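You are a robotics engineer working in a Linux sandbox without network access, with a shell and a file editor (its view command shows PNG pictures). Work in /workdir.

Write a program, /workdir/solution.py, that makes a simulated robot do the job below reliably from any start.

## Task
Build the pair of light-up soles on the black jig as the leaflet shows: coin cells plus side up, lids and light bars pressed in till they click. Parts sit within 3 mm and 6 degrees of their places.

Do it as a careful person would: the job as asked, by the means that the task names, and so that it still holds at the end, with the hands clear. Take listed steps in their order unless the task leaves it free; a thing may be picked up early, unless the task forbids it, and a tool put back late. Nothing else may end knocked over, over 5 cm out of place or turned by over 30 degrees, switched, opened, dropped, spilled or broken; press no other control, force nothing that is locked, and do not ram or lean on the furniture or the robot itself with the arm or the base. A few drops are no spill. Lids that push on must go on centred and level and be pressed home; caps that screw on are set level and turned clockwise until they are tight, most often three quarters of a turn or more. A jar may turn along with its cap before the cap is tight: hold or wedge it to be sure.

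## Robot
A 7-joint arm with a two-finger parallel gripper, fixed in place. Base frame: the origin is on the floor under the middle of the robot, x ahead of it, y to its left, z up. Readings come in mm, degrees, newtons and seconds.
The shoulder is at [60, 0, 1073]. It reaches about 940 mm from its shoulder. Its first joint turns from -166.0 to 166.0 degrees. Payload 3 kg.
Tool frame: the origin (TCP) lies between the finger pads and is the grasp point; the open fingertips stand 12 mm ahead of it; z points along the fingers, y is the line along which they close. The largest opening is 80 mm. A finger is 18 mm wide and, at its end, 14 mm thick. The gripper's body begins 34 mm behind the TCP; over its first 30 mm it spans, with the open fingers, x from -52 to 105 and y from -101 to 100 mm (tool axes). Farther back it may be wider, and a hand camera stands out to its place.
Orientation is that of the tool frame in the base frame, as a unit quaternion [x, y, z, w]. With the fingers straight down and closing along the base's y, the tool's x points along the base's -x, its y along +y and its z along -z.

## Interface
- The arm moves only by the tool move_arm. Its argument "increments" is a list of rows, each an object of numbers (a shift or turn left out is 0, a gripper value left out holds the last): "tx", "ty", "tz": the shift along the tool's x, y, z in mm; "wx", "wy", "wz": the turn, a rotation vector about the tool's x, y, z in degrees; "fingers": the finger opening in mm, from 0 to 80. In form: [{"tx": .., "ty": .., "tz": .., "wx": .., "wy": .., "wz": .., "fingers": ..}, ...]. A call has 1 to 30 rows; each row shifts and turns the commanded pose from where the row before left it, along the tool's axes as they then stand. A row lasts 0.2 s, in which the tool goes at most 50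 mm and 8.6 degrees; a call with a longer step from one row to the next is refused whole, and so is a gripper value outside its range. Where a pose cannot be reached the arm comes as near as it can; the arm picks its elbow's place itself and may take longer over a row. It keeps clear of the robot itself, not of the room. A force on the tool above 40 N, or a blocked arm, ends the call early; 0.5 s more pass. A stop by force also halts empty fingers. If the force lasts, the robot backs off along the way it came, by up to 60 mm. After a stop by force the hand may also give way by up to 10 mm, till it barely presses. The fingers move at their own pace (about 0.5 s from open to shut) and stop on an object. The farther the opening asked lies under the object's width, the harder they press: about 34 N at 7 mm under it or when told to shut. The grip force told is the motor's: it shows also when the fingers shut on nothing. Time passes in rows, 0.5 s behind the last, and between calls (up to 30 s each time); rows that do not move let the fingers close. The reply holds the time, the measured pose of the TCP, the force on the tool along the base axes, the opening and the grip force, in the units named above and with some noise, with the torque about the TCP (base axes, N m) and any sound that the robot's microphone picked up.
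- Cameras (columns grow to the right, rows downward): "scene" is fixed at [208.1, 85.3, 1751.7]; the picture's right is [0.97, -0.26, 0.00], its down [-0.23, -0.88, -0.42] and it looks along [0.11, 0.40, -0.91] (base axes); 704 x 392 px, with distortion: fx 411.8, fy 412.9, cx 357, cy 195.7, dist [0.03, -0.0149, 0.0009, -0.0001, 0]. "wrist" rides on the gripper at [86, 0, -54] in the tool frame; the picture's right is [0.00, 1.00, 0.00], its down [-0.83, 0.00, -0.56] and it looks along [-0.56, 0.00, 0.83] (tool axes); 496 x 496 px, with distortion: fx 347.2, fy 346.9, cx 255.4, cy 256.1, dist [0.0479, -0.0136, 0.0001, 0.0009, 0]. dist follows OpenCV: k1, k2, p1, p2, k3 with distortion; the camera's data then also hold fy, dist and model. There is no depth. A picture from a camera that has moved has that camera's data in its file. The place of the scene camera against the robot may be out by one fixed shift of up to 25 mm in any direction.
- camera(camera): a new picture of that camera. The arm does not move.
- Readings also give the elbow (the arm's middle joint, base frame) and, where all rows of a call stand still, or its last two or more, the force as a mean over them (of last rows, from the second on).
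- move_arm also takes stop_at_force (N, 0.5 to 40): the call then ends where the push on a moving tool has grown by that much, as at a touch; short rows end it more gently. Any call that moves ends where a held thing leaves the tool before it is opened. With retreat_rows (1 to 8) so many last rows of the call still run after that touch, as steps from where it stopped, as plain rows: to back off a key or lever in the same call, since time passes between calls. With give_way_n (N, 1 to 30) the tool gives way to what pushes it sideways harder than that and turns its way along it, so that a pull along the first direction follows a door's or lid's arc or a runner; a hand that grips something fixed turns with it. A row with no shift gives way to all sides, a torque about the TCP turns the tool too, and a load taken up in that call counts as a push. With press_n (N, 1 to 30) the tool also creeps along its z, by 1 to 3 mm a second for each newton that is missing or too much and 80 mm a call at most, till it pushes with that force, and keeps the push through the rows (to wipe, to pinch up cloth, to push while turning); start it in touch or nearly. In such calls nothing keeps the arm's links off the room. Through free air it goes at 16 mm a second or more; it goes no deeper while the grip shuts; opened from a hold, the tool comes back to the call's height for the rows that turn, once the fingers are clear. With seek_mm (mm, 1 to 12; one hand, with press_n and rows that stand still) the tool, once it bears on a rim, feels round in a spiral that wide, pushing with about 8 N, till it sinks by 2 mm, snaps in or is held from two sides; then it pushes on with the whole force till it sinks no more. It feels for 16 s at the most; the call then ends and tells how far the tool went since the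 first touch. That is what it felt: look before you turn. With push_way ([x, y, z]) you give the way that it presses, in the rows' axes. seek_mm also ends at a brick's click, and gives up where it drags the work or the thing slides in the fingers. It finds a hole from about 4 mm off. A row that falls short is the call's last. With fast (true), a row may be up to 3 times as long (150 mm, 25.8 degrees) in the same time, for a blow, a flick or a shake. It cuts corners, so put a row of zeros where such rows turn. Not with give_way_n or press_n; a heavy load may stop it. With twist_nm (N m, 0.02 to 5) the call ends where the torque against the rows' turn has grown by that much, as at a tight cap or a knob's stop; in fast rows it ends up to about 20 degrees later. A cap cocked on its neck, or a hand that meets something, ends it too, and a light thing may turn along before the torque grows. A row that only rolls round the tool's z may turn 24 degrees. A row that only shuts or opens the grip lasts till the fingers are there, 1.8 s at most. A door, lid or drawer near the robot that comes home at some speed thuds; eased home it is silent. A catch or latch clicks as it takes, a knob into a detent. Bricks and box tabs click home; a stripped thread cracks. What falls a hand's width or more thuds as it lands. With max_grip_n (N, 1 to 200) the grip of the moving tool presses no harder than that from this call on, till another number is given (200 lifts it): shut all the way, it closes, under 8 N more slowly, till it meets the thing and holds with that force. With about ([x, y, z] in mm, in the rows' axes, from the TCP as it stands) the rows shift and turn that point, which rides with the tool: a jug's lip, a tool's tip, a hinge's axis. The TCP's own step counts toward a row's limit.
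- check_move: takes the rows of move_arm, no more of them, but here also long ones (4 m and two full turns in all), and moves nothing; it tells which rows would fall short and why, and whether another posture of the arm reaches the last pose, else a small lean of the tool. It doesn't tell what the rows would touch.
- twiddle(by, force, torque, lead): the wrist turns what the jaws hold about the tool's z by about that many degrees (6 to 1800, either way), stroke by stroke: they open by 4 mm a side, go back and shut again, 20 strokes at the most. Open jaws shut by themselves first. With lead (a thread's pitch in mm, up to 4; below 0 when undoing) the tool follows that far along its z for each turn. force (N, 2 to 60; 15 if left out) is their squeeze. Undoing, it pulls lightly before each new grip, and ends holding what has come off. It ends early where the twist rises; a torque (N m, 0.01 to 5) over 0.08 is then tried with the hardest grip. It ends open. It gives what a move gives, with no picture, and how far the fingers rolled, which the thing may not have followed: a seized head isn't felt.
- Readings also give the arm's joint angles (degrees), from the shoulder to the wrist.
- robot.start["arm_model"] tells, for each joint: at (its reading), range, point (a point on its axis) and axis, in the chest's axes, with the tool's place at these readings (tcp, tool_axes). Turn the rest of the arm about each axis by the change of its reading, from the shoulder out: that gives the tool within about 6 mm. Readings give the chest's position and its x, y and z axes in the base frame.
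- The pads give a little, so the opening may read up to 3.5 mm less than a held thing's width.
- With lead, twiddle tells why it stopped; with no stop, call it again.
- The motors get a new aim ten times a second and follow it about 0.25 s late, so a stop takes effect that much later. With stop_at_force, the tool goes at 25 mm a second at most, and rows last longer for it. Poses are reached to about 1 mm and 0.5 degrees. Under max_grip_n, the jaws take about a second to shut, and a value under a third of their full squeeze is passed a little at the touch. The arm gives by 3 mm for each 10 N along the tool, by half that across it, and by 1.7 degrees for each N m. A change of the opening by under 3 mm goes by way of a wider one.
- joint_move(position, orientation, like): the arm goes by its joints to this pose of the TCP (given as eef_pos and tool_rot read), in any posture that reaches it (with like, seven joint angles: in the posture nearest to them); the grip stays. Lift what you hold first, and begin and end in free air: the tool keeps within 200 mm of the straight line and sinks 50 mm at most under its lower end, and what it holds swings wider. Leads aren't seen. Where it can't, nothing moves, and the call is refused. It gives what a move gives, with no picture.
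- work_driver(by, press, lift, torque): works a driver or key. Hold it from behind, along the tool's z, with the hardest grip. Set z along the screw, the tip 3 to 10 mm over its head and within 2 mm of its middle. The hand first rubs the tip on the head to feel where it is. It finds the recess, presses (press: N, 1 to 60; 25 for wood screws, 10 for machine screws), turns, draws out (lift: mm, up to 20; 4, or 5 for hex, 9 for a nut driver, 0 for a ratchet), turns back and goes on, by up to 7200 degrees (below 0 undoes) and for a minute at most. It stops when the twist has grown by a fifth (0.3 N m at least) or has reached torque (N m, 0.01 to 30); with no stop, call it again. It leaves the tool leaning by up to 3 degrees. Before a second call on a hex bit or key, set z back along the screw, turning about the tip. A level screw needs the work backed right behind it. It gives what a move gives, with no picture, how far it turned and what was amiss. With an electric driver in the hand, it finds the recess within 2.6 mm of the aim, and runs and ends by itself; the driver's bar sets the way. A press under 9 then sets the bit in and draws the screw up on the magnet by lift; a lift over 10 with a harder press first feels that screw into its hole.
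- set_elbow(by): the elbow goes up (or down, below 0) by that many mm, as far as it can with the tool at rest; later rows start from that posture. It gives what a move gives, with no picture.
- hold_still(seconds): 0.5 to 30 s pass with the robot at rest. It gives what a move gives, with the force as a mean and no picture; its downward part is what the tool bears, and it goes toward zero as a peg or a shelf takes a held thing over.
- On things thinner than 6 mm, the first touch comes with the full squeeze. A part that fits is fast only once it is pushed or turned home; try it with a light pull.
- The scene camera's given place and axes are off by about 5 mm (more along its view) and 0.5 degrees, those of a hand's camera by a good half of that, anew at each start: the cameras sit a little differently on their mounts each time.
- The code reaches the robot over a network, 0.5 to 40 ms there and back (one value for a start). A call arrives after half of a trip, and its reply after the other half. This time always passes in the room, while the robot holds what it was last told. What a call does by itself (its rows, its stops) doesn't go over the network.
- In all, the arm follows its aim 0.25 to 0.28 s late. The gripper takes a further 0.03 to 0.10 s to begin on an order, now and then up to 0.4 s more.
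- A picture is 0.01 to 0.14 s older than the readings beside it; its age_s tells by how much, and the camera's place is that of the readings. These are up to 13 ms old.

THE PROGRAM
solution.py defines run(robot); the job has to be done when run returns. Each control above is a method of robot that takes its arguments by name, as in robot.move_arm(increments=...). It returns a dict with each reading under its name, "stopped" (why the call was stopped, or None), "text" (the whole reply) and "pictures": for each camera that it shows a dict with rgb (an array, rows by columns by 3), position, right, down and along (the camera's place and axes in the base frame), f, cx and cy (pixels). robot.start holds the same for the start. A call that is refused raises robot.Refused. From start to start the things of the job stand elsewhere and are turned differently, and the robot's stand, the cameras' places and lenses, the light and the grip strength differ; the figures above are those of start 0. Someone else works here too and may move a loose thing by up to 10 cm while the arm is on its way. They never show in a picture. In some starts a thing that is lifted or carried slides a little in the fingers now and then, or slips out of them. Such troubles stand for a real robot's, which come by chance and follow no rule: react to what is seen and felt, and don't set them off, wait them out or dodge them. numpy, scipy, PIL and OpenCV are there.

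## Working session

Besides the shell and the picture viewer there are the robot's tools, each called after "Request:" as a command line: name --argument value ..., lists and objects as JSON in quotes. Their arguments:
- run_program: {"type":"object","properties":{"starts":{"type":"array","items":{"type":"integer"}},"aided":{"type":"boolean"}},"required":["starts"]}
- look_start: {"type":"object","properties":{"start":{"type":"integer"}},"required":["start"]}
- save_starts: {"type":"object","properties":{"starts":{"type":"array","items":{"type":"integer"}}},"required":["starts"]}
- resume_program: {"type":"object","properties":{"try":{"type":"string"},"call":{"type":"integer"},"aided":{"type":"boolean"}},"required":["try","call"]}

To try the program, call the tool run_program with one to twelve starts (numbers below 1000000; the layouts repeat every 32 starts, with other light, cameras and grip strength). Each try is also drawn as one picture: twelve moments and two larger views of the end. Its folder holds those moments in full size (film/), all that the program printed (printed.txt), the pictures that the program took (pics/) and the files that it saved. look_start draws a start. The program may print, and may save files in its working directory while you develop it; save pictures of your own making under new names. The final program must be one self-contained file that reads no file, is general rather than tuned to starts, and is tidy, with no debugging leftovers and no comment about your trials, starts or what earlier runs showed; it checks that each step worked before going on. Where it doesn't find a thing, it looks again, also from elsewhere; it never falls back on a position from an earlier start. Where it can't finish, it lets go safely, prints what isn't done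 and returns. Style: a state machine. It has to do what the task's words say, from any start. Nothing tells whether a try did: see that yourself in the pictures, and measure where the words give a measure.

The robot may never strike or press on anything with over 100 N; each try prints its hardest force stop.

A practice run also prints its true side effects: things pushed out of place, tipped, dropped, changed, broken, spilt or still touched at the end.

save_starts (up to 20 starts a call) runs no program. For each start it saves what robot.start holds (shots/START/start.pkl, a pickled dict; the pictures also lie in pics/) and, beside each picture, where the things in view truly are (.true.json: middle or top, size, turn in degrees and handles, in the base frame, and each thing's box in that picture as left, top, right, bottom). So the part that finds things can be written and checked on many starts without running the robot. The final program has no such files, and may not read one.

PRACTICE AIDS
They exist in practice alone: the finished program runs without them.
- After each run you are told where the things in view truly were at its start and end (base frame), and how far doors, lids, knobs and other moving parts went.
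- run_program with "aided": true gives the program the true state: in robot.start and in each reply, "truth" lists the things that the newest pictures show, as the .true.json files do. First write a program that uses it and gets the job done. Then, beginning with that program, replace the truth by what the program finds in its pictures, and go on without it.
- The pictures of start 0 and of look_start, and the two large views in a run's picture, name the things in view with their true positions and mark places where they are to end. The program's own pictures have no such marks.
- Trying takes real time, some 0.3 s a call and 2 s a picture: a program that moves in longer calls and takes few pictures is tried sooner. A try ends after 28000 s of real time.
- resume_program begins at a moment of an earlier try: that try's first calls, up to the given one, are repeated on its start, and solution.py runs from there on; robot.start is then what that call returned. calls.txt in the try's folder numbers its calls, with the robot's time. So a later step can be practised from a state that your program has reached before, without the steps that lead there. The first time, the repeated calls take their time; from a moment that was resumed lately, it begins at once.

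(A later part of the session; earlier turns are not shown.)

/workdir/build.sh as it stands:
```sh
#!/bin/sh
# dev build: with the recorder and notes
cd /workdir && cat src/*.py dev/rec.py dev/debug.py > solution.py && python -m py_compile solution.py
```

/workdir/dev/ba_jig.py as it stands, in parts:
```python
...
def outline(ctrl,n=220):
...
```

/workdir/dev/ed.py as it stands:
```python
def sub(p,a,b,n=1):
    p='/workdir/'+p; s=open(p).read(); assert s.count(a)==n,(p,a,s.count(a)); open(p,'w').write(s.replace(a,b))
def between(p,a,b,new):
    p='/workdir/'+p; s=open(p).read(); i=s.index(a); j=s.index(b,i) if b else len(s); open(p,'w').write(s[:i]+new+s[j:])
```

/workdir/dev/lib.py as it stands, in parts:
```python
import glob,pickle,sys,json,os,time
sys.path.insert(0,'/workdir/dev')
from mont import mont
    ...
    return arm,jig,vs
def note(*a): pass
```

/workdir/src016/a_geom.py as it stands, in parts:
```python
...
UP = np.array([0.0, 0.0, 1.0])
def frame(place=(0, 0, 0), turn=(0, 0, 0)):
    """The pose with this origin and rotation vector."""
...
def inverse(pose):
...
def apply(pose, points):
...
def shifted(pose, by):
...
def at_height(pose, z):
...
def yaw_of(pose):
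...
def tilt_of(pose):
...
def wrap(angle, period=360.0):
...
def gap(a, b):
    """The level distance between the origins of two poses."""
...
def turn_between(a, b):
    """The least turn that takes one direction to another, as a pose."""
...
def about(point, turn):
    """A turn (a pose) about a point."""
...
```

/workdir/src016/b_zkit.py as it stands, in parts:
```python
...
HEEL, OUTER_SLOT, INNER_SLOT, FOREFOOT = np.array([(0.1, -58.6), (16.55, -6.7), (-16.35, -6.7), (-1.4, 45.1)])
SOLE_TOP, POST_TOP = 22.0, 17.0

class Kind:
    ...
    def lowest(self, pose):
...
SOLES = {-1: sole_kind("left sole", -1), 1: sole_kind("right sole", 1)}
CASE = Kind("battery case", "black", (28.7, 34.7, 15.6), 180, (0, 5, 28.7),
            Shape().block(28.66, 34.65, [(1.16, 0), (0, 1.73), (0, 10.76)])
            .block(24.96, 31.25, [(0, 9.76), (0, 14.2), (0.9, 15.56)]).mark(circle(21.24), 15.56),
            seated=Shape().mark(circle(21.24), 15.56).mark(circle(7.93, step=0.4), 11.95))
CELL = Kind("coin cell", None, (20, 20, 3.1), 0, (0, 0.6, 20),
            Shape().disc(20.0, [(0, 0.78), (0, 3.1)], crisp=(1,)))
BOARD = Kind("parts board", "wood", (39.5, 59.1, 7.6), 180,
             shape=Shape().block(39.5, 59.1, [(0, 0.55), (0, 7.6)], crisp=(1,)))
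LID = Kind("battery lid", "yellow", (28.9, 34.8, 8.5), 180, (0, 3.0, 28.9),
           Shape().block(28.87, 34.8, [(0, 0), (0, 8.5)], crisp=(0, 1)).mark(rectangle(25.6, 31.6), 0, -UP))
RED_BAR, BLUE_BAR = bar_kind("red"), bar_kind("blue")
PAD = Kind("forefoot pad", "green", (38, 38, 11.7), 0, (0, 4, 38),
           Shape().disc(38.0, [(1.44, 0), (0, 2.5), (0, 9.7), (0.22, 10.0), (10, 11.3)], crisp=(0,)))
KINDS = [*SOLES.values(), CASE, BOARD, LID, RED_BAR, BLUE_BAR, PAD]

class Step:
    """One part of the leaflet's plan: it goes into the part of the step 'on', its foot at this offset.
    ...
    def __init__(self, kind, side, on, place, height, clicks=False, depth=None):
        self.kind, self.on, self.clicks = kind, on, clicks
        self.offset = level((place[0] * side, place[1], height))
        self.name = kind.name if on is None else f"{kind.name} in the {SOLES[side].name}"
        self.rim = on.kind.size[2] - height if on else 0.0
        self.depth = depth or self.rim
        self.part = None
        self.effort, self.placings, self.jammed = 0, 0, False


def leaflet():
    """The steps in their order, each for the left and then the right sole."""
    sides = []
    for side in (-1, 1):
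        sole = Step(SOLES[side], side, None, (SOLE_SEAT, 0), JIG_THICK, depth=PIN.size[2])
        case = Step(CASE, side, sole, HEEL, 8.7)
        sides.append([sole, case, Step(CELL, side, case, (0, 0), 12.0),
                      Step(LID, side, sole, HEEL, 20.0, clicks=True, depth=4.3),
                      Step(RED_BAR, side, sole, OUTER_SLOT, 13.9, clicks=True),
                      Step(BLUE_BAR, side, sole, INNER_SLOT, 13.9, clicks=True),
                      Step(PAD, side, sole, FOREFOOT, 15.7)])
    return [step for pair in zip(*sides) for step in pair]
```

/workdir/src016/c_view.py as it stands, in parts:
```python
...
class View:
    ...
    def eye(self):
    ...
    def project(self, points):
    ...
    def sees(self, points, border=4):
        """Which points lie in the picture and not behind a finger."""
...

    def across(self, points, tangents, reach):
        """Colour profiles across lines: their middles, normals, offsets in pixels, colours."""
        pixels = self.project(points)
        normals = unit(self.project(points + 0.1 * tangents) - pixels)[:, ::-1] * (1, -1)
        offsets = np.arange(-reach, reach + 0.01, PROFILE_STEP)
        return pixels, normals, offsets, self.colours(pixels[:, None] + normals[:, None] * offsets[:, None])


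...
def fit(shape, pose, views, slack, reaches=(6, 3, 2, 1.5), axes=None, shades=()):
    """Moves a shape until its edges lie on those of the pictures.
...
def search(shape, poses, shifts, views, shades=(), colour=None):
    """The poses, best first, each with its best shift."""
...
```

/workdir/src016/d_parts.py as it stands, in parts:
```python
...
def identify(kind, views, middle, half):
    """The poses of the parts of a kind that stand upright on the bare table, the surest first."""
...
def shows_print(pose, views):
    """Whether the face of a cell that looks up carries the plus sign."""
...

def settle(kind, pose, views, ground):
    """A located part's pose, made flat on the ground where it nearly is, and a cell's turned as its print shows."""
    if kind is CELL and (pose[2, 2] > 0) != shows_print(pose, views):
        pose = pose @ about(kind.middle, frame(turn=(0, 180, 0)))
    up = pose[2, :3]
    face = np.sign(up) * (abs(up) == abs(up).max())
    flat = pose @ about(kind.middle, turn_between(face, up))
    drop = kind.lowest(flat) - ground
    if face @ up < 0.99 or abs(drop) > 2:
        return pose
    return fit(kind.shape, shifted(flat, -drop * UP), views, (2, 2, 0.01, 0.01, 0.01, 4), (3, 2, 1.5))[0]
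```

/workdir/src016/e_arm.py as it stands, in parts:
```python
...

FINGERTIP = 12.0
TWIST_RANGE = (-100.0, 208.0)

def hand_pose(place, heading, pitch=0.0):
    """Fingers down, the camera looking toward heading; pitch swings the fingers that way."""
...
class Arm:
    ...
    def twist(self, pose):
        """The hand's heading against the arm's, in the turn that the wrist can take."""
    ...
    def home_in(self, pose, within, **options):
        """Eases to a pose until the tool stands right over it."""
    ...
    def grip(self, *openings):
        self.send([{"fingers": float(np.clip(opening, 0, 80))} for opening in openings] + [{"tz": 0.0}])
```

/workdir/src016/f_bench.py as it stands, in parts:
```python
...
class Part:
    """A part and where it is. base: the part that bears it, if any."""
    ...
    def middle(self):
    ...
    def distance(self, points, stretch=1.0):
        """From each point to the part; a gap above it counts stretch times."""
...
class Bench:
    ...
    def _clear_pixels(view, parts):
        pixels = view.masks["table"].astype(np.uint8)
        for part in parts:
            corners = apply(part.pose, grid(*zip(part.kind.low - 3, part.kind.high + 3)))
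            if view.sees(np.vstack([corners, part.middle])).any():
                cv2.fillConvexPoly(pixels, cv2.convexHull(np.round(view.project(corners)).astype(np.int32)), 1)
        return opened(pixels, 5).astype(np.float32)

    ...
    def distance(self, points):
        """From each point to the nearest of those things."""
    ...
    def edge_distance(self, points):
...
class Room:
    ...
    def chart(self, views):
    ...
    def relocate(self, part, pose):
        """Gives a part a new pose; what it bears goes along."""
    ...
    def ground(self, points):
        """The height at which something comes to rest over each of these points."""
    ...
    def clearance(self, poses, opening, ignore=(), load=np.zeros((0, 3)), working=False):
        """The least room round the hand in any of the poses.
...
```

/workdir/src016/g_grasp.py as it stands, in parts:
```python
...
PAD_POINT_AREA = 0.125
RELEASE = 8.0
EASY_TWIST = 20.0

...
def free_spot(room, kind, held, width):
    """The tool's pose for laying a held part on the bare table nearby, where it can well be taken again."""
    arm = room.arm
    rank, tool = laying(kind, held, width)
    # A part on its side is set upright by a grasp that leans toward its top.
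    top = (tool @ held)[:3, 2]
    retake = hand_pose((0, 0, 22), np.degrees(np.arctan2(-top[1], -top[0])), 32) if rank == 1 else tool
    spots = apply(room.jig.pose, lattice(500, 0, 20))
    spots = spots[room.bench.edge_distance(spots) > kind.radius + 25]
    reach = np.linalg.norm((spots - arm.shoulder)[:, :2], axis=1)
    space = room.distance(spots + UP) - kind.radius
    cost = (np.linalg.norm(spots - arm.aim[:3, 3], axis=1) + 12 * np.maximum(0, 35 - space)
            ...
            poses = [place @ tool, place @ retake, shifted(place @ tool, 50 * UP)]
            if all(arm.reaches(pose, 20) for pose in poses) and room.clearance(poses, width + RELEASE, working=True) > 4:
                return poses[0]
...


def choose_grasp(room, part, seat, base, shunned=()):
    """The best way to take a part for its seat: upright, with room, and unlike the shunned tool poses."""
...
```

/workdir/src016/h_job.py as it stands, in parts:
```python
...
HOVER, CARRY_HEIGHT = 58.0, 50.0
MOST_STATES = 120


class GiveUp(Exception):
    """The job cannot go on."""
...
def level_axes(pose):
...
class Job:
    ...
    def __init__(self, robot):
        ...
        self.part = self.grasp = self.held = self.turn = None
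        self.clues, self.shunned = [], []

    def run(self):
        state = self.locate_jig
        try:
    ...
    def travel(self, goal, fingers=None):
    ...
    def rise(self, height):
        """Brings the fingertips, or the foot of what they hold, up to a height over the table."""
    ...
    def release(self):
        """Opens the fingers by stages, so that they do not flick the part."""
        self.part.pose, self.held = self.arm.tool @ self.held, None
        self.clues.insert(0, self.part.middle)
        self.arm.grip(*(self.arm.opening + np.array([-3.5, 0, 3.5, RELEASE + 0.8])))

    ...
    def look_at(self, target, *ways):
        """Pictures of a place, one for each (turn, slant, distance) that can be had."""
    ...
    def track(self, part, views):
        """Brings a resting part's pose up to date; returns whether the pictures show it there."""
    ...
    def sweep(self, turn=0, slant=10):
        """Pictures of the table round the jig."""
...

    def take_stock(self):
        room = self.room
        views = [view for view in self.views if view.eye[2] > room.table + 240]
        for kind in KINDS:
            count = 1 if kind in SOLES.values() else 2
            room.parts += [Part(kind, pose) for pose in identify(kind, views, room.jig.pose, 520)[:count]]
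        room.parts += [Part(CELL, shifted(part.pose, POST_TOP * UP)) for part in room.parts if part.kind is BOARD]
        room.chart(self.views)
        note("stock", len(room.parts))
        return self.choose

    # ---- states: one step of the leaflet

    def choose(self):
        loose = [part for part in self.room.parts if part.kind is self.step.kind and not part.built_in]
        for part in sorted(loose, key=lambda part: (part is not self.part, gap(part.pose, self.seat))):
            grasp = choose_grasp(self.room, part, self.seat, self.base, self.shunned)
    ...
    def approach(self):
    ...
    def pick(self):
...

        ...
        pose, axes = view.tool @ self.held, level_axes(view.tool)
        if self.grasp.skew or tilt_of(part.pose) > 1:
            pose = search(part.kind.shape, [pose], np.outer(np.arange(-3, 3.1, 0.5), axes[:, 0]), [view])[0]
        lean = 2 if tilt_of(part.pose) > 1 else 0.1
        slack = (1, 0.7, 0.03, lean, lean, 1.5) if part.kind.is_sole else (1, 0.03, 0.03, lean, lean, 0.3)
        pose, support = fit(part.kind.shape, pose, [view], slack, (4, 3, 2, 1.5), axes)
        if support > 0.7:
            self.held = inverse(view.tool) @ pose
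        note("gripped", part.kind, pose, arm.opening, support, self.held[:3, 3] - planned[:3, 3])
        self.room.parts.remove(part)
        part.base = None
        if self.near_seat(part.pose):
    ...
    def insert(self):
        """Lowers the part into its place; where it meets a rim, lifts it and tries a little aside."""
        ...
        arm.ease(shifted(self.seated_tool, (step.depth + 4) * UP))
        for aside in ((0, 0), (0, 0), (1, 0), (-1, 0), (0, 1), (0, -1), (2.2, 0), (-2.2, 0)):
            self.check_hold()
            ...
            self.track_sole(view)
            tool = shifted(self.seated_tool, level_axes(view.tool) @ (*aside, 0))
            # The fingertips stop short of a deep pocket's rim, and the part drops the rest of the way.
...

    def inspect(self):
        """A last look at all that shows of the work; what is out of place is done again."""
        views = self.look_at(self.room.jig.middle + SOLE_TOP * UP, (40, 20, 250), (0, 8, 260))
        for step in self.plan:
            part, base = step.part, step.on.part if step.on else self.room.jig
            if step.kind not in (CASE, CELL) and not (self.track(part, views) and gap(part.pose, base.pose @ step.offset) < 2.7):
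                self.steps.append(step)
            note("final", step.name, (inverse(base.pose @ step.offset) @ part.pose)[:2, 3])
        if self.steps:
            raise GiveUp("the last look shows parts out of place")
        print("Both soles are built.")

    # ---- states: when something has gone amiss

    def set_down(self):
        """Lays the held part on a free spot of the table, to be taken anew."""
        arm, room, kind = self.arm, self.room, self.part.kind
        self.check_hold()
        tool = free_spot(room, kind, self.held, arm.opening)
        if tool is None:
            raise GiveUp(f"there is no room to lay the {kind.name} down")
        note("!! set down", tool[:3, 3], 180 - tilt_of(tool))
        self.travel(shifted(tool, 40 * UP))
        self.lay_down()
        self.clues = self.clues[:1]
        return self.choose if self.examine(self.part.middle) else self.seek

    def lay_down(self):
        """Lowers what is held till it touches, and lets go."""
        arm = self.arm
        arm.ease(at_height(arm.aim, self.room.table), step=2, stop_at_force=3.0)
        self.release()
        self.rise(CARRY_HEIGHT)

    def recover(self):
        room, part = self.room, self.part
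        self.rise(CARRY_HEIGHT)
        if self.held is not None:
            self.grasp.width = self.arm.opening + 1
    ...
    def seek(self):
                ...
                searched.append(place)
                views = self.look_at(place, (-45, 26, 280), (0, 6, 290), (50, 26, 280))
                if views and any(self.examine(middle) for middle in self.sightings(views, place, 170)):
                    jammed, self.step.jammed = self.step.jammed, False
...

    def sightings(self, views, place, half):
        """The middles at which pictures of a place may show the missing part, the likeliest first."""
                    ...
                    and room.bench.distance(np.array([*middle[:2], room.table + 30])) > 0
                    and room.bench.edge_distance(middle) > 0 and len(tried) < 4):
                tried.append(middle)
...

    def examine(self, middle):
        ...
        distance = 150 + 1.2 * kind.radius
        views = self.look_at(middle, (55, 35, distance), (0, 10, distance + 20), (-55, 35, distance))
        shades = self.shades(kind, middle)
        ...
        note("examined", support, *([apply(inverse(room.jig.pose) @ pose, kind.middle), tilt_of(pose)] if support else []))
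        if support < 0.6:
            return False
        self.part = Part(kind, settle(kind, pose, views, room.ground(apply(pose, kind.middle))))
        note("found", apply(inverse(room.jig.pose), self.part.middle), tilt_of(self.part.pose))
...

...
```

```bash
cd /workdir && cat > /tmp/e.py <<'E'
import sys; sys.path.insert(0,'/workdir/dev')
from ed import *
J='src/h_job.py'
# stock: look again from other sides while parts are missing
between(J,'    def take_stock(self):','    # ---- states: one step','''    def take_stock(self):
        """Lists the parts on the table; while some are missing, looks it over from another side."""
        room = self.room
        for other_side in ((55, 26), (-55, 26), None):
            views = [view for view in self.views if view.eye[2] > room.table + 240]
            room.parts = [Part(kind, pose) for kind, count in KIT.items()
                          for pose in identify(kind, views, room.jig.pose, 520)[:count]]
            complete = len(room.parts) == sum(KIT.values())
            room.parts += [Part(CELL, shifted(part.pose, POST_TOP * UP)) for part in room.parts if part.kind is BOARD]
            room.chart(self.views)
            note("stock" if complete or not other_side else "!! short", len(room.parts))
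            if complete or not other_side:
                return self.choose
            self.views += self.sweep(*other_side)

''')
sub('src/b_zkit.py','KINDS = [*SOLES.values(), CASE, BOARD, LID, RED_BAR, BLUE_BAR, PAD]','KIT = {SOLES[-1]: 1, SOLES[1]: 1, CASE: 2, BOARD: 2, LID: 2, RED_BAR: 2, BLUE_BAR: 2, PAD: 2}')
sub('dev/lib.py','def note(*a): pass','def note(*a): pass\nKINDS=list(KIT)')
sub('src/b_zkit.py','Step(CASE, side, sole, HEEL, 8.7)','Step(CASE, side, sole, HEEL_SEAT, 8.7)')
sub('src/b_zkit.py','Step(LID, side, sole, HEEL, 20.0','Step(LID, side, sole, HEEL_SEAT, 20.0')
sub('src/b_zkit.py','SOLE_TOP, POST_TOP = 22.0, 17.0','HEEL_SEAT = (0.1, -58.2)\nSOLE_TOP, POST_TOP = 22.0, 17.0')
sub(J,'''for aside in ((0, 0), (0, 0), (1, 0), (-1, 0), (0, 1), (0, -1), (2.2, 0), (-2.2, 0)):''','''for aside in HOPS:''')
sub(J,'level_axes(view.tool) @ (*aside, 0))','level_axes(self.seat) @ (*aside, 0))')
sub(J,'MOST_STATES = 120\n','''HOPS = ((0, 0), (0, 0.4), (0, -0.8), (0, 1.1), (0.9, 0), (-0.9, 0), (0, -1.8), (0, 2.0), (1.8, 0), (-1.8, 0))
MOST_STATES = 120
''')
# grip fit
between(J,'        if self.grasp.skew or tilt_of(part.pose) > 1:','        note("gripped"','''        lean = 2 if tilt_of(part.pose) > 1 else 0.1
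        slack = (1, 0.7, 0.03, lean, lean, 1.5) if part.kind.is_sole else (1, 0.03, 0.03, lean, lean, 0.3)
        other = search(part.kind.shape, [pose], np.outer(np.arange(-3, 3.1, 0.5), axes[:, 0]), [view])[0]
        fits = [fit(part.kind.shape, guess, [view], slack, (3, 2, 1.5), axes) for guess in (pose, other)]
        pose, support = fits[int(fits[1][1] > fits[0][1] + 0.12)]
        if support > 0.5:
            self.held = inverse(view.tool) @ pose
''')
# inspect
between(J,'    def inspect(self):','    # ---- states: when something','''    def inspect(self):
        """A last look at all that shows of the work; what is out of place is done again."""
        room, turn = self.room, self.inspections.pop()
        views = self.look_at(room.jig.middle + SOLE_TOP * UP, (turn + 40, 20, 250), (turn, 8, 260))
        for step in self.plan:
            part = step.part
            seat = (step.on.part if step.on else room.jig).pose @ step.offset
            if step.kind in (CASE, CELL):
                continue
            seen = self.track(part, views)
            note("final", step.name, (inverse(seat) @ part.pose)[:2, 3])
            if seen and gap(part.pose, seat) < 2.4:
                continue
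            self.steps, self.part, self.clues = [step], part, [part.middle]
            if not self.inspections or (step.kind.is_sole and not seen):
                raise GiveUp(f"the last look does not show the {step.name} in its place")
            return self.centre_sole if step.kind.is_sole else self.recover
        print("Both soles are built.")
        return None

    def centre_sole(self):
        """Slides a built sole, which the work on it has shifted, back onto its outline."""
        arm, sole = self.arm, self.part
        grasp = choose_grasp(self.room, sole, self.seat, self.base)
        if grasp:
            tool = sole.pose @ grasp.tool
            note("!! centre sole")
            self.travel(shifted(tool, 45 * UP), fingers=grasp.opening)
            if not arm.home_in(tool, 0.5, step=4, stop_at_force=4.0):
                arm.grip(0)
                arm.home_in(at_height(self.seat @ grasp.tool, arm.aim[2, 3]), 0.4, step=1, stop_at_force=8.0)
                self.room.relocate(sole, self.seat)
                arm.let_go()
            self.rise(CARRY_HEIGHT)
        self.steps = []
        return self.inspect

''')
sub(J,'''        self.clues, self.shunned = [], []

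    def run''','''        self.clues, self.shunned = [], []
        self.inspections = [30, -45, 60, 0]

    def run''')
sub(J,'''        """Opens the fingers by stages, so that they do not flick the part."""
''','')
sub(J,'        self.arm.grip(*(self.arm.opening + np.array([-3.5, 0, 3.5, RELEASE + 0.8])))','        self.arm.let_go()')
sub('src/e_arm.py','''[{"tz": 0.0}])
''','''[{"tz": 0.0}])

    def let_go(self):
        """Opens the fingers by stages, so that they do not flick what they held."""
        self.grip(*(self.opening + np.array([-3.5, 0, 3.5, RELEASE + 0.8])))
''')
sub('src/g_grasp.py','RELEASE = 8.0\n','')
sub('src/e_arm.py','FINGERTIP = 12.0\n','FINGERTIP, RELEASE = 12.0, 8.0\n')
# seek / examine: known parts do not count
sub(J,'''                views = self.look_at(place, (-45, 26, 280), (0, 6, 290), (50, 26, 280))
''','''                views = self.look_for_part(place, (-45, 26, 280), (0, 6, 290), (50, 26, 280))
''')
sub(J,'views = self.look_at(middle, (55, 35, distance)','views = self.look_for_part(middle, (55, 35, distance)')
sub(J,'''    def sightings(self''','''    def look_for_part(self, target, *ways):
        """Pictures in which the known parts no longer count as having the missing one's colour."""
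        views, kind = self.look_at(target, *ways), self.step.kind
        for view in views:
            for part in self.room.parts:
                if kind.colour and part.kind.colour == kind.colour:
                    view.paint(view.masks[kind.colour], apply(part.pose, part.kind.hull), 0)
        return views

    def sightings(self''')
sub('src/c_view.py','''    def across(self''','''    def paint(self, mask, points, value):
        """Fills the part of a mask that the body with these corners covers."""
        if self.sees(points).any():
            cv2.fillConvexPoly(mask, cv2.convexHull(np.round(self.project(points)).astype(np.int32)), value)

    def across(self''')
sub('src/f_bench.py','''            if view.sees(np.vstack([corners, part.middle])).any():
                cv2.fillConvexPoly(pixels, cv2.convexHull(np.round(view.project(corners)).astype(np.int32)), 1)
''','''            view.paint(pixels, np.vstack([corners, part.middle]), 1)
''')
sub(J,'''                    and room.bench.edge_distance(middle) > 0 and len(tried) < 4):''','''                    and room.bench.edge_distance(middle) > 0 and middle[2] > room.ground(middle) - 8 and len(tried) < 4):''')
sub(J,'''        if support < 0.6:
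            return False
        self.part = Part(kind, settle(kind, pose, views, room.ground(apply(pose, kind.middle))))''','''        if support < 0.6 or any(part.kind is kind and part.built_in and part.distance(apply(pose, kind.middle)) < 2.5
                                for part in room.parts):
            return False
        self.part = Part(kind, settle(kind, pose, support, views, room.ground(apply(pose, kind.middle)), shades))''')
between('src/d_parts.py','def settle(',None,'''def settle(kind, pose, support, views, ground, shades):
    """A located part's pose: flat on the ground if that fits as well, and a cell's turned as its print shows."""
    up = pose[2, :3]
    face = np.sign(up) * (abs(up) == abs(up).max())
    flat = pose @ about(kind.middle, turn_between(face, up))
    drop = kind.lowest(flat) - ground
    if face @ up > 0.9 and abs(drop) < 3:
        flat, flat_support = fit(kind.shape, shifted(flat, -drop * UP), views, (2, 2, 0.01, 0.01, 0.01, 4), (3, 2, 1.5),
                                 shades=shades)
        if flat_support > support - 0.08:
            pose = flat
    if kind is CELL and (pose[2, 2] > 0) != shows_print(pose, views):
        pose = pose @ about(kind.middle, frame(turn=(0, 180, 0)))
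    return pose


''')
# free spot
sub('src/g_grasp.py','''    # A part on its side is set upright by a grasp that leans toward its top.
    top = (tool @ held)[:3, 2]
    retake = hand_pose((0, 0, 22), np.degrees(np.arctan2(-top[1], -top[0])), 32) if rank == 1 else tool
''','''    laid = tool @ held
    if rank == 1:
        # A part on its side is set upright by a grasp that leans toward its top.
        retake = hand_pose((0, 0, 22), np.degrees(np.arctan2(-laid[1, 2], -laid[0, 2])), 32)
    else:
        retake = hand_pose((0, 0, kind.grip_z + FINGERTIP), wrap(yaw_of(laid) + 90, 180) if kind.period else 0)
''')
sub('src/g_grasp.py','room.clearance(poses, width + RELEASE, working=True) > 4','room.clearance(poses, opening, working=True) > 4')
sub('src/g_grasp.py','''    laid = tool @ held
''','''    laid, opening = tool @ held, max(width, kind.grip_width) + 10
''')
E
python /tmp/e.py && ./build.sh && grep -n "def choose" -A16 src/h_job.py
```

```text
246:    def choose(self):
247-        loose = [part for part in self.room.parts if part.kind is self.step.kind and not part.built_in]
248-        for part in sorted(loose, key=lambda part: (part is not self.part, gap(part.pose, self.seat))):
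249-            grasp = choose_grasp(self.room, part, self.seat, self.base, self.shunned)
250-            if grasp:
251-                self.part, self.grasp, self.clues = part, grasp, [part.middle]
252-                note("==", self.step.name, self.part.pose[:3, 3], "pitch", 180 - tilt_of(part.pose @ grasp.tool), "twist", self.arm.twist(self.part.pose @ self.grasp.tool), "width", self.grasp.width)
253-                return self.approach
254-            if part is self.part:
255-                break
256-        if loose:
257-            raise GiveUp(f"the fingers cannot get at the {self.step.kind.name}")
258-        return self.seek
259-
260-    def approach(self):
261-        part, planned = self.part, self.part.pose
262-        self.travel(self.arm.drawn_in(shifted(planned @ self.grasp.tool, HOVER * UP)), fingers=self.grasp.opening)
```

```bash
cd /workdir && cat > /tmp/e.py <<'E'
import sys; sys.path.insert(0,'/workdir/dev')
from ed import *
J='src/h_job.py'
between(J,'        for part in sorted(loose, key','    def approach(self):','''        loose.sort(key=lambda part: gap(part.pose, self.seat))
        for part in [self.part] if self.part in loose else loose:
            self.part, self.clues = part, [part.middle]
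            self.grasp = choose_grasp(self.room, part, self.seat, self.base, self.shunned)
            if self.grasp:
                note("==", self.step.name, self.part.pose[:3, 3], "pitch", 180 - tilt_of(part.pose @ self.grasp.tool), "twist", self.arm.twist(self.part.pose @ self.grasp.tool), "width", self.grasp.width)
                return self.approach
        if not loose:
            return self.seek
        self.step.misses += 1
        raise (Setback if self.step.misses < 3 else GiveUp)(f"the fingers cannot get at the {self.step.kind.name}")

''')
sub('src/b_zkit.py','self.effort, self.placings, self.jammed = 0, 0, False','self.effort, self.placings, self.misses, self.jammed = 0, 0, 0, False')
E
python /tmp/e.py && ./build.sh
```

```text
(no output)
```

Request:
run_program --starts '[70,72,73,74,75,77,78,79,80,81,82,83]'

```text
start 70: the program ran to its end; ended at 637 s after 442 calls; force stops 0; side effects: none; picture: runs/017_start70/film.png
truly, at the start (base frame, mm): left trainer sole middle [306.0, 636.0, 751.0], turned -42.0 degrees; battery case middle [464.0, 235.0, 748.0], turned 164.0 degrees; coin cell middle [147.0, 665.0, 759.0], turned -62.0 degrees; forefoot pad middle [222.0, 461.0, 746.0], turned -127.0 degrees; right trainer sole middle [563.0, 377.0, 751.0], turned -45.0 degrees; battery case middle [360.0, 328.0, 748.0], turned 67.0 degrees; coin cell middle [621.0, 311.0, 759.0], turned -38.0 degrees; forefoot pad middle [582.0, 244.0, 746.0], turned -80.0 degrees; light bar middle [291.0, 388.0, 746.0], turned -12.0 degrees; light bar middle [139.0, 574.0, 746.0], turned -2.0 degrees; battery lid middle [58.0, 564.0, 744.0], turned 105.0 degrees; light bar middle [505.0, 155.0, 746.0], turned 20.0 degrees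; light bar middle [441.0, 138.0, 746.0], turned -1.0 degrees; battery lid middle [267.0, 316.0, 744.0], turned -36.0 degrees; parts board middle [147.0, 665.0, 748.0], turned -62.0 degrees; large top block middle [77.0, 708.0, 759.0], turned -43.0 degrees
truly, at the end (base frame, mm): left trainer sole middle [378.0, 530.0, 761.0], turned -45.0 degrees; battery case middle [409.0, 416.0, 767.0], turned 134.0 degrees; forefoot pad middle [412.0, 561.0, 772.0], turned -169.0 degrees; right trainer sole middle [451.0, 456.0, 761.0], turned -46.0 degrees; battery case middle [337.0, 488.0, 767.0], turned -45.0 degrees; forefoot pad middle [482.0, 489.0, 772.0], turned -74.0 degrees; light bar middle [362.0, 536.0, 771.0], turned -45.0 degrees; light bar middle [385.0, 513.0, 771.0], turned -45.0 degrees; battery lid middle [409.0, 416.0, 775.0], turned 134.0 degrees; light bar middle [458.0, 440.0, 771.0], turned -46.0 degrees; light bar middle [435.0, 464.0, 771.0], turned -45.0 degrees; battery lid middle [337.0, 488.0, 775.0], turned -45.0 degrees; light-up sole leaflet middle [645.0, 588.0, 873.0], turned -45.0 degrees; parts board middle [621.0, 311.0, 748.0], turned -38.0 degrees; parts board middle [147.0, 665.0, 748.0], turned -62.0 degrees; medium heel part middle [170.0, 799.0, 770.0], turned -42.0 degrees
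right sole: it slipped from the fingers
battery lid in the right sole: it slipped from the fingers
Both soles are built.

start 72: the program did not end by itself; ended at 44 s after 34 calls; force stops 0; side effects: none; picture: runs/017_start72/film.png
truly, at the start (base frame, mm): left trainer sole middle [262.0, 602.0, 751.0], turned -41.0 degrees; battery case middle [176.0, 455.0, 748.0], turned -82.0 degrees; coin cell middle [141.0, 629.0, 759.0], turned -28.0 degrees; forefoot pad middle [34.0, 527.0, 746.0], turned -64.0 degrees; right trainer sole middle [508.0, 316.0, 751.0], turned -42.0 degrees; battery case middle [323.0, 283.0, 748.0], turned 11.0 degrees; coin cell middle [556.0, 242.0, 759.0], turned -66.0 degrees; forefoot pad middle [446.0, 178.0, 746.0], turned -107.0 degrees; light bar middle [221.0, 343.0, 746.0], turned 63.0 degrees; light bar middle [290.0, 755.0, 746.0], turned -25.0 degrees; battery lid middle [112.0, 480.0, 744.0], turned 35.0 degrees; light bar middle [299.0, 231.0, 746.0], turned -99.0 degrees; light bar middle [633.0, 336.0, 746.0], turned -87.0 degrees; battery lid middle [454.0, 98.0, 744.0], turned -116.0 degrees; small top block middle [-28.0, 603.0, 757.0], turned -42.0 degrees; medium top block middle [-82.0, 660.0, 758.0], turned -47.0 degrees
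truly, at the end (base frame, mm): left trainer sole middle [262.0, 602.0, 751.0], turned -41.0 degrees; battery case middle [176.0, 455.0, 748.0], turned -82.0 degrees; coin cell middle [141.0, 629.0, 759.0], turned -28.0 degrees; forefoot pad middle [34.0, 527.0, 746.0], turned -64.0 degrees; right trainer sole middle [508.0, 316.0, 751.0], turned -42.0 degrees; battery case middle [323.0, 283.0, 748.0], turned 11.0 degrees; coin cell middle [556.0, 242.0, 759.0], turned -66.0 degrees; forefoot pad middle [446.0, 178.0, 746.0], turned -107.0 degrees; light bar middle [221.0, 343.0, 746.0], turned 63.0 degrees; light bar middle [290.0, 755.0, 746.0], turned -25.0 degrees; battery lid middle [112.0, 480.0, 744.0], turned 35.0 degrees; light bar middle [633.0, 336.0, 746.0], turned -87.0 degrees; battery lid middle [454.0, 98.0, 744.0], turned -116.0 degrees; light-up sole leaflet middle [569.0, 665.0, 873.0], turned -49.0 degrees; parts board middle [556.0, 242.0, 748.0], turned -66.0 degrees; parts board middle [141.0, 629.0, 748.0], turned -28.0 degrees

start 73: the simulator could not run this start; take another

start 74: the program ran to its end; ended at 1158 s after 901 calls; force stops 0; side effects: none; picture: runs/017_start74/film.png
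truly, at the start (base frame, mm): left trainer sole middle [327.0, 673.0, 751.0], turned -48.0 degrees; battery case middle [139.0, 681.0, 748.0], turned -28.0 degrees; coin cell middle [311.0, 785.0, 759.0], turned -30.0 degrees; forefoot pad middle [231.0, 460.0, 746.0], turned -25.0 degrees; right trainer sole middle [541.0, 286.0, 751.0], turned 43.0 degrees; battery case middle [649.0, 431.0, 748.0], turned -41.0 degrees; coin cell middle [605.0, 350.0, 759.0], turned -45.0 degrees; forefoot pad middle [737.0, 421.0, 746.0], turned -121.0 degrees; light bar middle [314.0, 406.0, 746.0], turned 13.0 degrees; light bar middle [231.0, 747.0, 746.0], turned -90.0 degrees; battery lid middle [150.0, 532.0, 744.0], turned 110.0 degrees; light bar middle [402.0, 365.0, 746.0], turned -124.0 degrees; light bar middle [536.0, 199.0, 746.0], turned -125.0 degrees; battery lid middle [466.0, 248.0, 744.0], turned -164.0 degrees; parts board middle [605.0, 350.0, 748.0], turned -45.0 degrees; light-up sole leaflet middle [621.0, 707.0, 873.0], turned -39.0 degrees
truly, at the end (base frame, mm): left trainer sole middle [413.0, 564.0, 761.0], turned -45.0 degrees; battery case middle [372.0, 523.0, 767.0], turned -45.0 degrees; forefoot pad middle [231.0, 460.0, 746.0], turned -25.0 degrees; right trainer sole middle [485.0, 490.0, 761.0], turned -45.0 degrees; forefoot pad middle [737.0, 421.0, 746.0], turned -121.0 degrees; light bar middle [397.0, 571.0, 771.0], turned -45.0 degrees; light bar middle [420.0, 548.0, 771.0], turned 135.0 degrees; battery lid middle [372.0, 523.0, 775.0], turned -45.0 degrees; light bar middle [492.0, 473.0, 771.0], turned 135.0 degrees; light bar middle [469.0, 497.0, 772.0], turned -44.0 degrees; battery lid middle [443.0, 448.0, 775.0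], turned 135.0 degrees; parts board middle [605.0, 350.0, 748.0], turned -45.0 degrees; light-up sole leaflet middle [621.0, 707.0, 873.0], turned -39.0 degrees; parts board middle [311.0, 785.0, 748.0], turned -30.0 degrees
battery lid in the left sole: it slipped from the fingers
blue light bar in the right sole: it is not where it was
blue light bar in the right sole: it is not where it was
blue light bar in the right sole: it is not where it was
blue light bar in the right sole: it is not where it was
blue light bar in the right sole: it is not where it was
blue light bar in the right sole: the fingers did not get it
blue light bar in the right sole: it is not where it was
blue light bar in the right sole: it lies beside its place
blue light bar in the right sole: the fingers did not get it
blue light bar in the right sole: the fingers did not get it
blue light bar in the right sole: the fingers did not get it
blue light bar in the right sole: the fingers did not get it
blue light bar in the right sole: the fingers did not get it
blue light bar in the right sole: the fingers did not get it
blue light bar in the right sole: it does not go home
blue light bar in the right sole: the fingers did not get it
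blue light bar in the right sole: it does not go home
blue light bar in the right sole: the fingers did not get it
blue light bar in the right sole: it does not go home
blue light bar in the right sole: the fingers did not get it
blue light bar in the right sole: it does not go home
blue light bar in the right sole: the fingers did not get it
blue light bar in the right sole: it does not go home
blue light bar in the right sole: the fingers did not get it
blue light bar in the right sole: it does not go home
Stopped: the blue light bar in the right sole would not go in. Not done: blue light bar in the right sole, forefoot pad in the left sole, forefoot pad in the right sole.

start 75: the program ran to its end; ended at 583 s after 389 calls; force stops 0; side effects: none; picture: runs/017_start75/film.png
truly, at the start (base frame, mm): left trainer sole middle [319.0, 665.0, 751.0], turned -41.0 degrees; battery case middle [139.0, 559.0, 748.0], turned -81.0 degrees; coin cell middle [198.0, 721.0, 759.0], turned -62.0 degrees; forefoot pad middle [172.0, 640.0, 746.0], turned -51.0 degrees; right trainer sole middle [599.0, 416.0, 751.0], turned -54.0 degrees; battery case middle [516.0, 221.0, 748.0], turned -34.0 degrees; coin cell middle [694.0, 365.0, 759.0], turned -53.0 degrees; forefoot pad middle [479.0, 327.0, 746.0], turned -32.0 degrees; light bar middle [332.0, 800.0, 746.0], turned 1.0 degrees; light bar middle [215.0, 558.0, 746.0], turned -18.0 degrees; battery lid middle [380.0, 353.0, 744.0], turned -118.0 degrees; light bar middle [484.0, 176.0, 746.0], turned -112.0 degrees; light bar middle [259.0, 496.0, 746.0], turned 73.0 degrees; battery lid middle [406.0, 292.0, 744.0], turned 140.0 degrees; parts board middle [198.0, 721.0, 748.0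], turned -62.0 degrees; medium heel part middle [205.0, 834.0, 770.0], turned -42.0 degrees
truly, at the end (base frame, mm): left trainer sole middle [412.0, 564.0, 761.0], turned -45.0 degrees; battery case middle [371.0, 523.0, 767.0], turned 135.0 degrees; forefoot pad middle [519.0, 524.0, 772.0], turned -104.0 degrees; right trainer sole middle [487.0, 491.0, 761.0], turned -45.0 degrees; battery case middle [446.0, 449.0, 767.0], turned -45.0 degrees; forefoot pad middle [446.0, 595.0, 772.0], turned -44.0 degrees; light bar middle [396.0, 571.0, 771.0], turned -45.0 degrees; light bar middle [471.0, 498.0, 771.0], turned -45.0 degrees; battery lid middle [371.0, 523.0, 775.0], turned 135.0 degrees; light bar middle [494.0, 474.0, 771.0], turned -45.0 degrees; light bar middle [419.0, 548.0, 771.0], turned -44.0 degrees; battery lid middle [446.0, 449.0, 775.0], turned 135.0 degrees; light-up sole leaflet middle [607.0, 766.0, 873.0], turned -37.0 degrees; parts board middle [694.0, 365.0, 748.0], turned -53.0 degrees; parts board middle [198.0, 721.0, 748.0], turned -62.0 degrees; medium heel part middle [205.0, 834.0, 770.0], turned -42.0 degrees
Both soles are built.

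start 77: the program ran to its end; ended at 656 s after 462 calls; force stops 0; side effects: none; picture: runs/017_start77/film.png
truly, at the start (base frame, mm): left trainer sole middle [222.0, 695.0, 751.0], turned -37.0 degrees; battery case middle [256.0, 425.0, 748.0], turned 26.0 degrees; coin cell middle [148.0, 804.0, 759.0], turned -43.0 degrees; forefoot pad middle [51.0, 650.0, 746.0], turned -152.0 degrees; right trainer sole middle [489.0, 445.0, 751.0], turned -47.0 degrees; battery case middle [380.0, 281.0, 748.0], turned -113.0 degrees; coin cell middle [570.0, 402.0, 759.0], turned -46.0 degrees; forefoot pad middle [284.0, 355.0, 746.0], turned 88.0 degrees; light bar middle [130.0, 483.0, 746.0], turned -124.0 degrees; light bar middle [107.0, 615.0, 746.0], turned -102.0 degrees; battery lid middle [200.0, 478.0, 744.0], turned 33.0 degrees; light bar middle [674.0, 540.0, 746.0], turned -99.0 degrees; light bar middle [503.0, 545.0, 746.0], turned 146.0 degrees; battery lid middle [515.0, 347.0, 744.0], turned 24.0 degrees; parts board middle [570.0, 402.0, 748.0], turned -46.0 degrees
truly, at the end (base frame, mm): left trainer sole middle [308.0, 600.0, 761.0], turned -44.0 degrees; battery case middle [267.0, 558.0, 767.0], turned -45.0 degrees; forefoot pad middle [411.0, 559.0, 772.0], turned 146.0 degrees; right trainer sole middle [380.0, 526.0, 761.0], turned -45.0 degrees; battery case middle [339.0, 485.0, 767.0], turned -46.0 degrees; forefoot pad middle [341.0, 631.0, 772.0], turned 60.0 degrees; light bar middle [291.0, 607.0, 771.0], turned 136.0 degrees; light bar middle [364.0, 534.0, 771.0], turned 135.0 degrees; battery lid middle [267.0, 558.0, 775.0], turned -45.0 degrees; light bar middle [387.0, 510.0, 771.0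], turned -45.0 degrees; light bar middle [315.0, 584.0, 771.0], turned 135.0 degrees; battery lid middle [339.0, 485.0, 775.0], turned -46.0 degrees; light-up sole leaflet middle [462.0, 820.0, 873.0], turned -51.0 degrees; parts board middle [570.0, 402.0, 748.0], turned -46.0 degrees; parts board middle [148.0, 804.0, 748.0], turned -43.0 degrees; medium heel part middle [99.0, 870.0, 770.0], turned -42.0 degrees
battery lid in the right sole: the fingers did not get it
Both soles are built.

start 78: the program ran to its end; ended at 664 s after 438 calls; force stops 0; side effects: none; picture: runs/017_start78/film.png
truly, at the start (base frame, mm): left trainer sole middle [180.0, 676.0, 751.0], turned -47.0 degrees; battery case middle [261.0, 342.0, 748.0], turned 102.0 degrees; coin cell middle [125.0, 798.0, 759.0], turned -44.0 degrees; forefoot pad middle [86.0, 537.0, 746.0], turned -174.0 degrees; right trainer sole middle [425.0, 421.0, 751.0], turned 122.0 degrees; battery case middle [392.0, 220.0, 748.0], turned -103.0 degrees; coin cell middle [605.0, 421.0, 759.0], turned -56.0 degrees; forefoot pad middle [447.0, 267.0, 746.0], turned 179.0 degrees; light bar middle [69.0, 702.0, 746.0], turned 12.0 degrees; light bar middle [20.0, 580.0, 746.0], turned 12.0 degrees; battery lid middle [283.0, 280.0, 744.0], turned 177.0 degrees; light bar middle [351.0, 294.0, 746.0], turned -150.0 degrees; light bar middle [141.0, 425.0, 746.0], turned -7.0 degrees; battery lid middle [352.0, 164.0, 744.0], turned 106.0 degrees; parts board middle [605.0, 421.0, 748.0], turned -56.0 degrees
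truly, at the end (base frame, mm): left trainer sole middle [272.0, 564.0, 761.0], turned -45.0 degrees; battery case middle [231.0, 523.0, 767.0], turned 135.0 degrees; forefoot pad middle [305.0, 595.0, 772.0], turned 125.0 degrees; right trainer sole middle [345.0, 491.0, 761.0], turned -45.0 degrees; battery case middle [304.0, 450.0, 767.0], turned -45.0 degrees; forefoot pad middle [376.0, 524.0, 772.0], turned 163.0 degrees; light bar middle [256.0, 571.0, 771.0], turned -44.0 degrees; light bar middle [329.0, 498.0, 771.0], turned -44.0 degrees; battery lid middle [231.0, 523.0, 775.0], turned 135.0 degrees; light bar middle [352.0, 475.0, 771.0], turned 135.0 degrees; light bar middle [279.0, 548.0, 771.0], turned -46.0 degrees; battery lid middle [304.0, 450.0, 775.0], turned 135.0 degrees; light-up sole leaflet middle [440.0, 740.0, 873.0], turned -47.0 degrees; parts board middle [605.0, 421.0, 748.0], turned -56.0 degrees; parts board middle [125.0, 798.0, 748.0], turned -44.0 degrees; medium heel part middle [63.0, 834.0, 770.0], turned -42.0 degrees
battery case in the left sole: the fingers did not get it
coin cell in the left sole: it slipped from the fingers
Both soles are built.

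start 79: the program did not end by itself; ended at 44 s after 34 calls; force stops 0; side effects: none; picture: runs/017_start79/film.png
truly, at the start (base frame, mm): left trainer sole middle [393.0, 660.0, 751.0], turned -50.0 degrees; battery case middle [264.0, 573.0, 748.0], turned 155.0 degrees; coin cell middle [298.0, 726.0, 759.0], turned -21.0 degrees; forefoot pad middle [233.0, 658.0, 746.0], turned 76.0 degrees; right trainer sole middle [630.0, 386.0, 751.0], turned 138.0 degrees; battery case middle [437.0, 406.0, 748.0], turned -57.0 degrees; coin cell middle [727.0, 336.0, 759.0], turned -30.0 degrees; forefoot pad middle [600.0, 225.0, 746.0], turned 14.0 degrees; light bar middle [341.0, 471.0, 746.0], turned -153.0 degrees; light bar middle [228.0, 500.0, 746.0], turned -131.0 degrees; battery lid middle [154.0, 618.0, 744.0], turned -1.0 degrees; light bar middle [632.0, 271.0, 746.0], turned 30.0 degrees; light bar middle [465.0, 328.0, 746.0], turned 131.0 degrees; battery lid middle [342.0, 379.0, 744.0], turned 108.0 degrees; small top block middle [114.0, 674.0, 757.0], turned -42.0 degrees; medium top block middle [59.0, 730.0, 758.0], turned -47.0 degrees
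truly, at the end (base frame, mm): left trainer sole middle [393.0, 660.0, 751.0], turned -50.0 degrees; battery case middle [264.0, 573.0, 748.0], turned 155.0 degrees; coin cell middle [298.0, 726.0, 759.0], turned -21.0 degrees; forefoot pad middle [233.0, 658.0, 746.0], turned 76.0 degrees; right trainer sole middle [630.0, 386.0, 751.0], turned 138.0 degrees; battery case middle [437.0, 406.0, 748.0], turned -57.0 degrees; coin cell middle [727.0, 336.0, 759.0], turned -30.0 degrees; forefoot pad middle [600.0, 225.0, 746.0], turned 14.0 degrees; light bar middle [341.0, 471.0, 746.0], turned -153.0 degrees; light bar middle [228.0, 500.0, 746.0], turned -131.0 degrees; battery lid middle [154.0, 618.0, 744.0], turned -1.0 degrees; light bar middle [632.0, 271.0, 746.0], turned 30.0 degrees; light bar middle [465.0, 328.0, 746.0], turned 131.0 degrees; battery lid middle [342.0, 379.0, 744.0], turned 108.0 degrees; light-up sole leaflet middle [678.0, 772.0, 873.0], turned -38.0 degrees; parts board middle [727.0, 336.0, 748.0], turned -30.0 degrees

start 80: the program ran to its end; ended at 712 s after 481 calls; force stops 0; side effects: none; picture: runs/017_start80/film.png
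truly, at the start (base frame, mm): left trainer sole middle [219.0, 717.0, 751.0], turned -46.0 degrees; battery case middle [138.0, 532.0, 748.0], turned 49.0 degrees; coin cell middle [167.0, 779.0, 759.0], turned -51.0 degrees; forefoot pad middle [75.0, 687.0, 746.0], turned 20.0 degrees; right trainer sole middle [478.0, 471.0, 751.0], turned 131.0 degrees; battery case middle [283.0, 381.0, 748.0], turned -30.0 degrees; coin cell middle [613.0, 465.0, 759.0], turned -52.0 degrees; forefoot pad middle [352.0, 258.0, 746.0], turned -19.0 degrees; light bar middle [151.0, 620.0, 746.0], turned -129.0 degrees; light bar middle [94.0, 597.0, 746.0], turned -89.0 degrees; battery lid middle [182.0, 469.0, 744.0], turned 106.0 degrees; light bar middle [517.0, 343.0, 746.0], turned -72.0 degrees; light bar middle [241.0, 430.0, 746.0], turned -13.0 degrees; battery lid middle [305.0, 321.0, 744.0], turned 113.0 degrees; parts board middle [613.0, 465.0, 748.0], turned -52.0 degrees
truly, at the end (base frame, mm): left trainer sole middle [307.0, 601.0, 761.0], turned -45.0 degrees; forefoot pad middle [341.0, 631.0, 772.0], turned -50.0 degrees; right trainer sole middle [381.0, 527.0, 761.0], turned -46.0 degrees; battery case middle [338.0, 487.0, 767.0], turned -46.0 degrees; forefoot pad middle [412.0, 559.0, 772.0], turned -29.0 degrees; light bar middle [290.0, 608.0, 771.0], turned 134.0 degrees; light bar middle [364.0, 534.0, 771.0], turned 134.0 degrees; battery lid middle [265.0, 559.0, 775.0], turned 134.0 degrees; light bar middle [387.0, 510.0, 771.0], turned -46.0 degrees; light bar middle [314.0, 584.0, 771.0], turned -45.0 degrees; battery lid middle [338.0, 487.0, 775.0], turned 134.0 degrees; light-up sole leaflet middle [527.0, 751.0, 873.0], turned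 -40.0 degrees; parts board middle [167.0, 779.0, 748.0], turned -51.0 degrees; medium heel part middle [99.0, 870.0, 770.0], turned -42.0 degrees; large top block middle [7.0, 779.0, 759.0], turned -43.0 degrees
right sole: it is not where it was
right sole: it slipped from the fingers
right sole: it slipped from the fingers
battery lid in the left sole: it does not lie in its place
Both soles are built.

start 81: the program ran to its end; ended at 644 s after 450 calls; force stops 0; side effects: none; picture: runs/017_start81/film.png
truly, at the start (base frame, mm): left trainer sole middle [333.0, 655.0, 751.0], turned -48.0 degrees; battery case middle [298.0, 409.0, 748.0], turned -12.0 degrees; coin cell middle [216.0, 741.0, 759.0], turned -68.0 degrees; forefoot pad middle [206.0, 493.0, 746.0], turned 42.0 degrees; right trainer sole middle [560.0, 387.0, 751.0], turned -52.0 degrees; battery case middle [437.0, 262.0, 748.0], turned -85.0 degrees; coin cell middle [675.0, 381.0, 759.0], turned -43.0 degrees; forefoot pad middle [329.0, 319.0, 746.0], turned 56.0 degrees; light bar middle [105.0, 629.0, 746.0], turned -129.0 degrees; light bar middle [392.0, 207.0, 746.0], turned 47.0 degrees; light bar middle [466.0, 221.0, 746.0], turned 133.0 degrees; battery lid middle [241.0, 373.0, 744.0], turned -38.0 degrees; parts board middle [675.0, 381.0, 748.0], turned -43.0 degrees; light-up sole leaflet middle [567.0, 720.0, 873.0], turned -43.0 degrees; parts board middle [216.0, 741.0, 748.0], turned -68.0 degrees
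truly, at the end (base frame, mm): left trainer sole middle [378.0, 529.0, 761.0], turned -45.0 degrees; battery case middle [337.0, 488.0, 767.0], turned -45.0 degrees; forefoot pad middle [411.0, 561.0, 772.0], turned -10.0 degrees; right trainer sole middle [451.0, 456.0, 761.0], turned -45.0 degrees; battery case middle [410.0, 414.0, 767.0], turned -45.0 degrees; forefoot pad middle [482.0, 490.0, 772.0], turned 34.0 degrees; light bar middle [362.0, 536.0, 771.0], turned 136.0 degrees; light bar middle [385.0, 513.0, 771.0], turned -44.0 degrees; battery lid middle [410.0, 414.0, 775.0], turned 135.0 degrees; light bar middle [458.0, 440.0, 771.0], turned -45.0 degrees; light bar middle [435.0, 463.0, 771.0], turned 135.0 degrees; battery lid middle [337.0, 488.0, 775.0], turned -44.0 degrees; light-up sole leaflet middle [567.0, 720.0, 873.0], turned -43.0 degrees; parts board middle [675.0, 381.0, 748.0], turned -43.0 degrees; parts board middle [216.0, 741.0, 748.0], turned -68.0 degrees; medium heel part middle [170.0, 799.0, 770.0], turned -42.0 degrees
red light bar in the left sole: the fingers did not get it
Both soles are built.

start 82: the program ran to its end; ended at 860 s after 531 calls; force stops 0; side effects: none; picture: runs/017_start82/film.png
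truly, at the start (base frame, mm): left trainer sole middle [457.0, 510.0, 751.0], turned -44.0 degrees; battery case middle [436.0, 171.0, 748.0], turned -117.0 degrees; coin cell middle [415.0, 612.0, 759.0], turned -81.0 degrees; forefoot pad middle [473.0, 212.0, 746.0], turned -135.0 degrees; right trainer sole middle [705.0, 244.0, 751.0], turned 121.0 degrees; battery case middle [345.0, 275.0, 748.0], turned -86.0 degrees; coin cell middle [835.0, 237.0, 759.0], turned -34.0 degrees; forefoot pad middle [572.0, 171.0, 746.0], turned 114.0 degrees; light bar middle [403.0, 256.0, 746.0], turned -20.0 degrees; light bar middle [365.0, 705.0, 746.0], turned 162.0 degrees; battery lid middle [318.0, 429.0, 744.0], turned 139.0 degrees; light bar middle [682.0, 54.0, 746.0], turned -61.0 degrees; light bar middle [497.0, 137.0, 746.0], turned -115.0 degrees; battery lid middle [615.0, -7.0, 744.0], turned 103.0 degrees
truly, at the end (base frame, mm): left trainer sole middle [520.0, 388.0, 761.0], turned -44.0 degrees; battery case middle [551.0, 273.0, 767.0], turned -45.0 degrees; forefoot pad middle [553.0, 420.0, 772.0], turned -141.0 degrees; right trainer sole middle [592.0, 314.0, 761.0], turned -45.0 degrees; battery case middle [479.0, 345.0, 767.0], turned -44.0 degrees; forefoot pad middle [623.0, 348.0, 772.0], turned 78.0 degrees; light bar middle [503.0, 394.0, 771.0], turned -44.0 degrees; light bar middle [576.0, 321.0, 771.0], turned -44.0 degrees; battery lid middle [479.0, 345.0, 775.0], turned 136.0 degrees; light bar middle [599.0, 298.0, 771.0], turned -45.0 degrees; light bar middle [527.0, 371.0, 771.0], turned -44.0 degrees; battery lid middle [551.0, 273.0, 775.0], turned 135.0 degrees; light-up sole leaflet middle [783.0, 537.0, 873.0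], turned -44.0 degrees; parts board middle [835.0, 237.0, 748.0], turned -34.0 degrees; parts board middle [415.0, 612.0, 748.0], turned -81.0 degrees; medium heel part middle [311.0, 657.0, 770.0], turned -42.0 degrees
battery case in the left sole: it slipped from the fingers
battery case in the left sole: the fingers cannot get at the battery case
battery lid in the left sole: it does not lie in its place
blue light bar in the right sole: it lies beside its place
Both soles are built.

start 83: the program ran to its end; ended at 581 s after 399 calls; force stops 0; side effects: none; picture: runs/017_start83/film.png
truly, at the start (base frame, mm): left trainer sole middle [333.0, 592.0, 751.0], turned -41.0 degrees; battery case middle [332.0, 272.0, 748.0], turned -71.0 degrees; coin cell middle [249.0, 665.0, 759.0], turned -38.0 degrees; forefoot pad middle [178.0, 612.0, 746.0], turned 54.0 degrees; right trainer sole middle [594.0, 361.0, 751.0], turned 130.0 degrees; battery case middle [267.0, 420.0, 748.0], turned -9.0 degrees; coin cell middle [647.0, 256.0, 759.0], turned -35.0 degrees; forefoot pad middle [772.0, 484.0, 746.0], turned 15.0 degrees; light bar middle [298.0, 336.0, 746.0], turned 10.0 degrees; light bar middle [203.0, 568.0, 746.0], turned -29.0 degrees; battery lid middle [386.0, 210.0, 744.0], turned -82.0 degrees; light bar middle [556.0, 220.0, 746.0], turned -95.0 degrees; light bar middle [479.0, 215.0, 746.0], turned -79.0 degrees; battery lid middle [527.0, 116.0, 744.0], turned 120.0 degrees; small top block middle [43.0, 603.0, 757.0], turned -42.0 degrees; large top block middle [113.0, 673.0, 759.0], turned -43.0 degrees
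truly, at the end (base frame, mm): left trainer sole middle [413.0, 494.0, 761.0], turned -45.0 degrees; battery case middle [444.0, 380.0, 767.0], turned -46.0 degrees; forefoot pad middle [447.0, 525.0, 772.0], turned -23.0 degrees; right trainer sole middle [486.0, 421.0, 761.0], turned -46.0 degrees; battery case middle [372.0, 452.0, 767.0], turned -45.0 degrees; forefoot pad middle [518.0, 453.0, 772.0], turned 1.0 degrees; light bar middle [397.0, 501.0, 771.0], turned -45.0 degrees; light bar middle [420.0, 477.0, 771.0], turned -45.0 degrees; battery lid middle [372.0, 452.0, 775.0], turned -45.0 degrees; light bar middle [493.0, 404.0, 771.0], turned -46.0 degrees; light bar middle [469.0, 428.0, 771.0], turned -45.0 degrees; battery lid middle [444.0, 380.0, 775.0], turned 134.0 degrees; light-up sole leaflet middle [550.0, 708.0, 873.0], turned -48.0 degrees; parts board middle [647.0, 256.0, 748.0], turned -35.0 degrees; parts board middle [249.0, 665.0, 748.0], turned -38.0 degrees; medium heel part middle [205.0, 763.0, 770.0], turned -42.0 degrees
Both soles are built.
```

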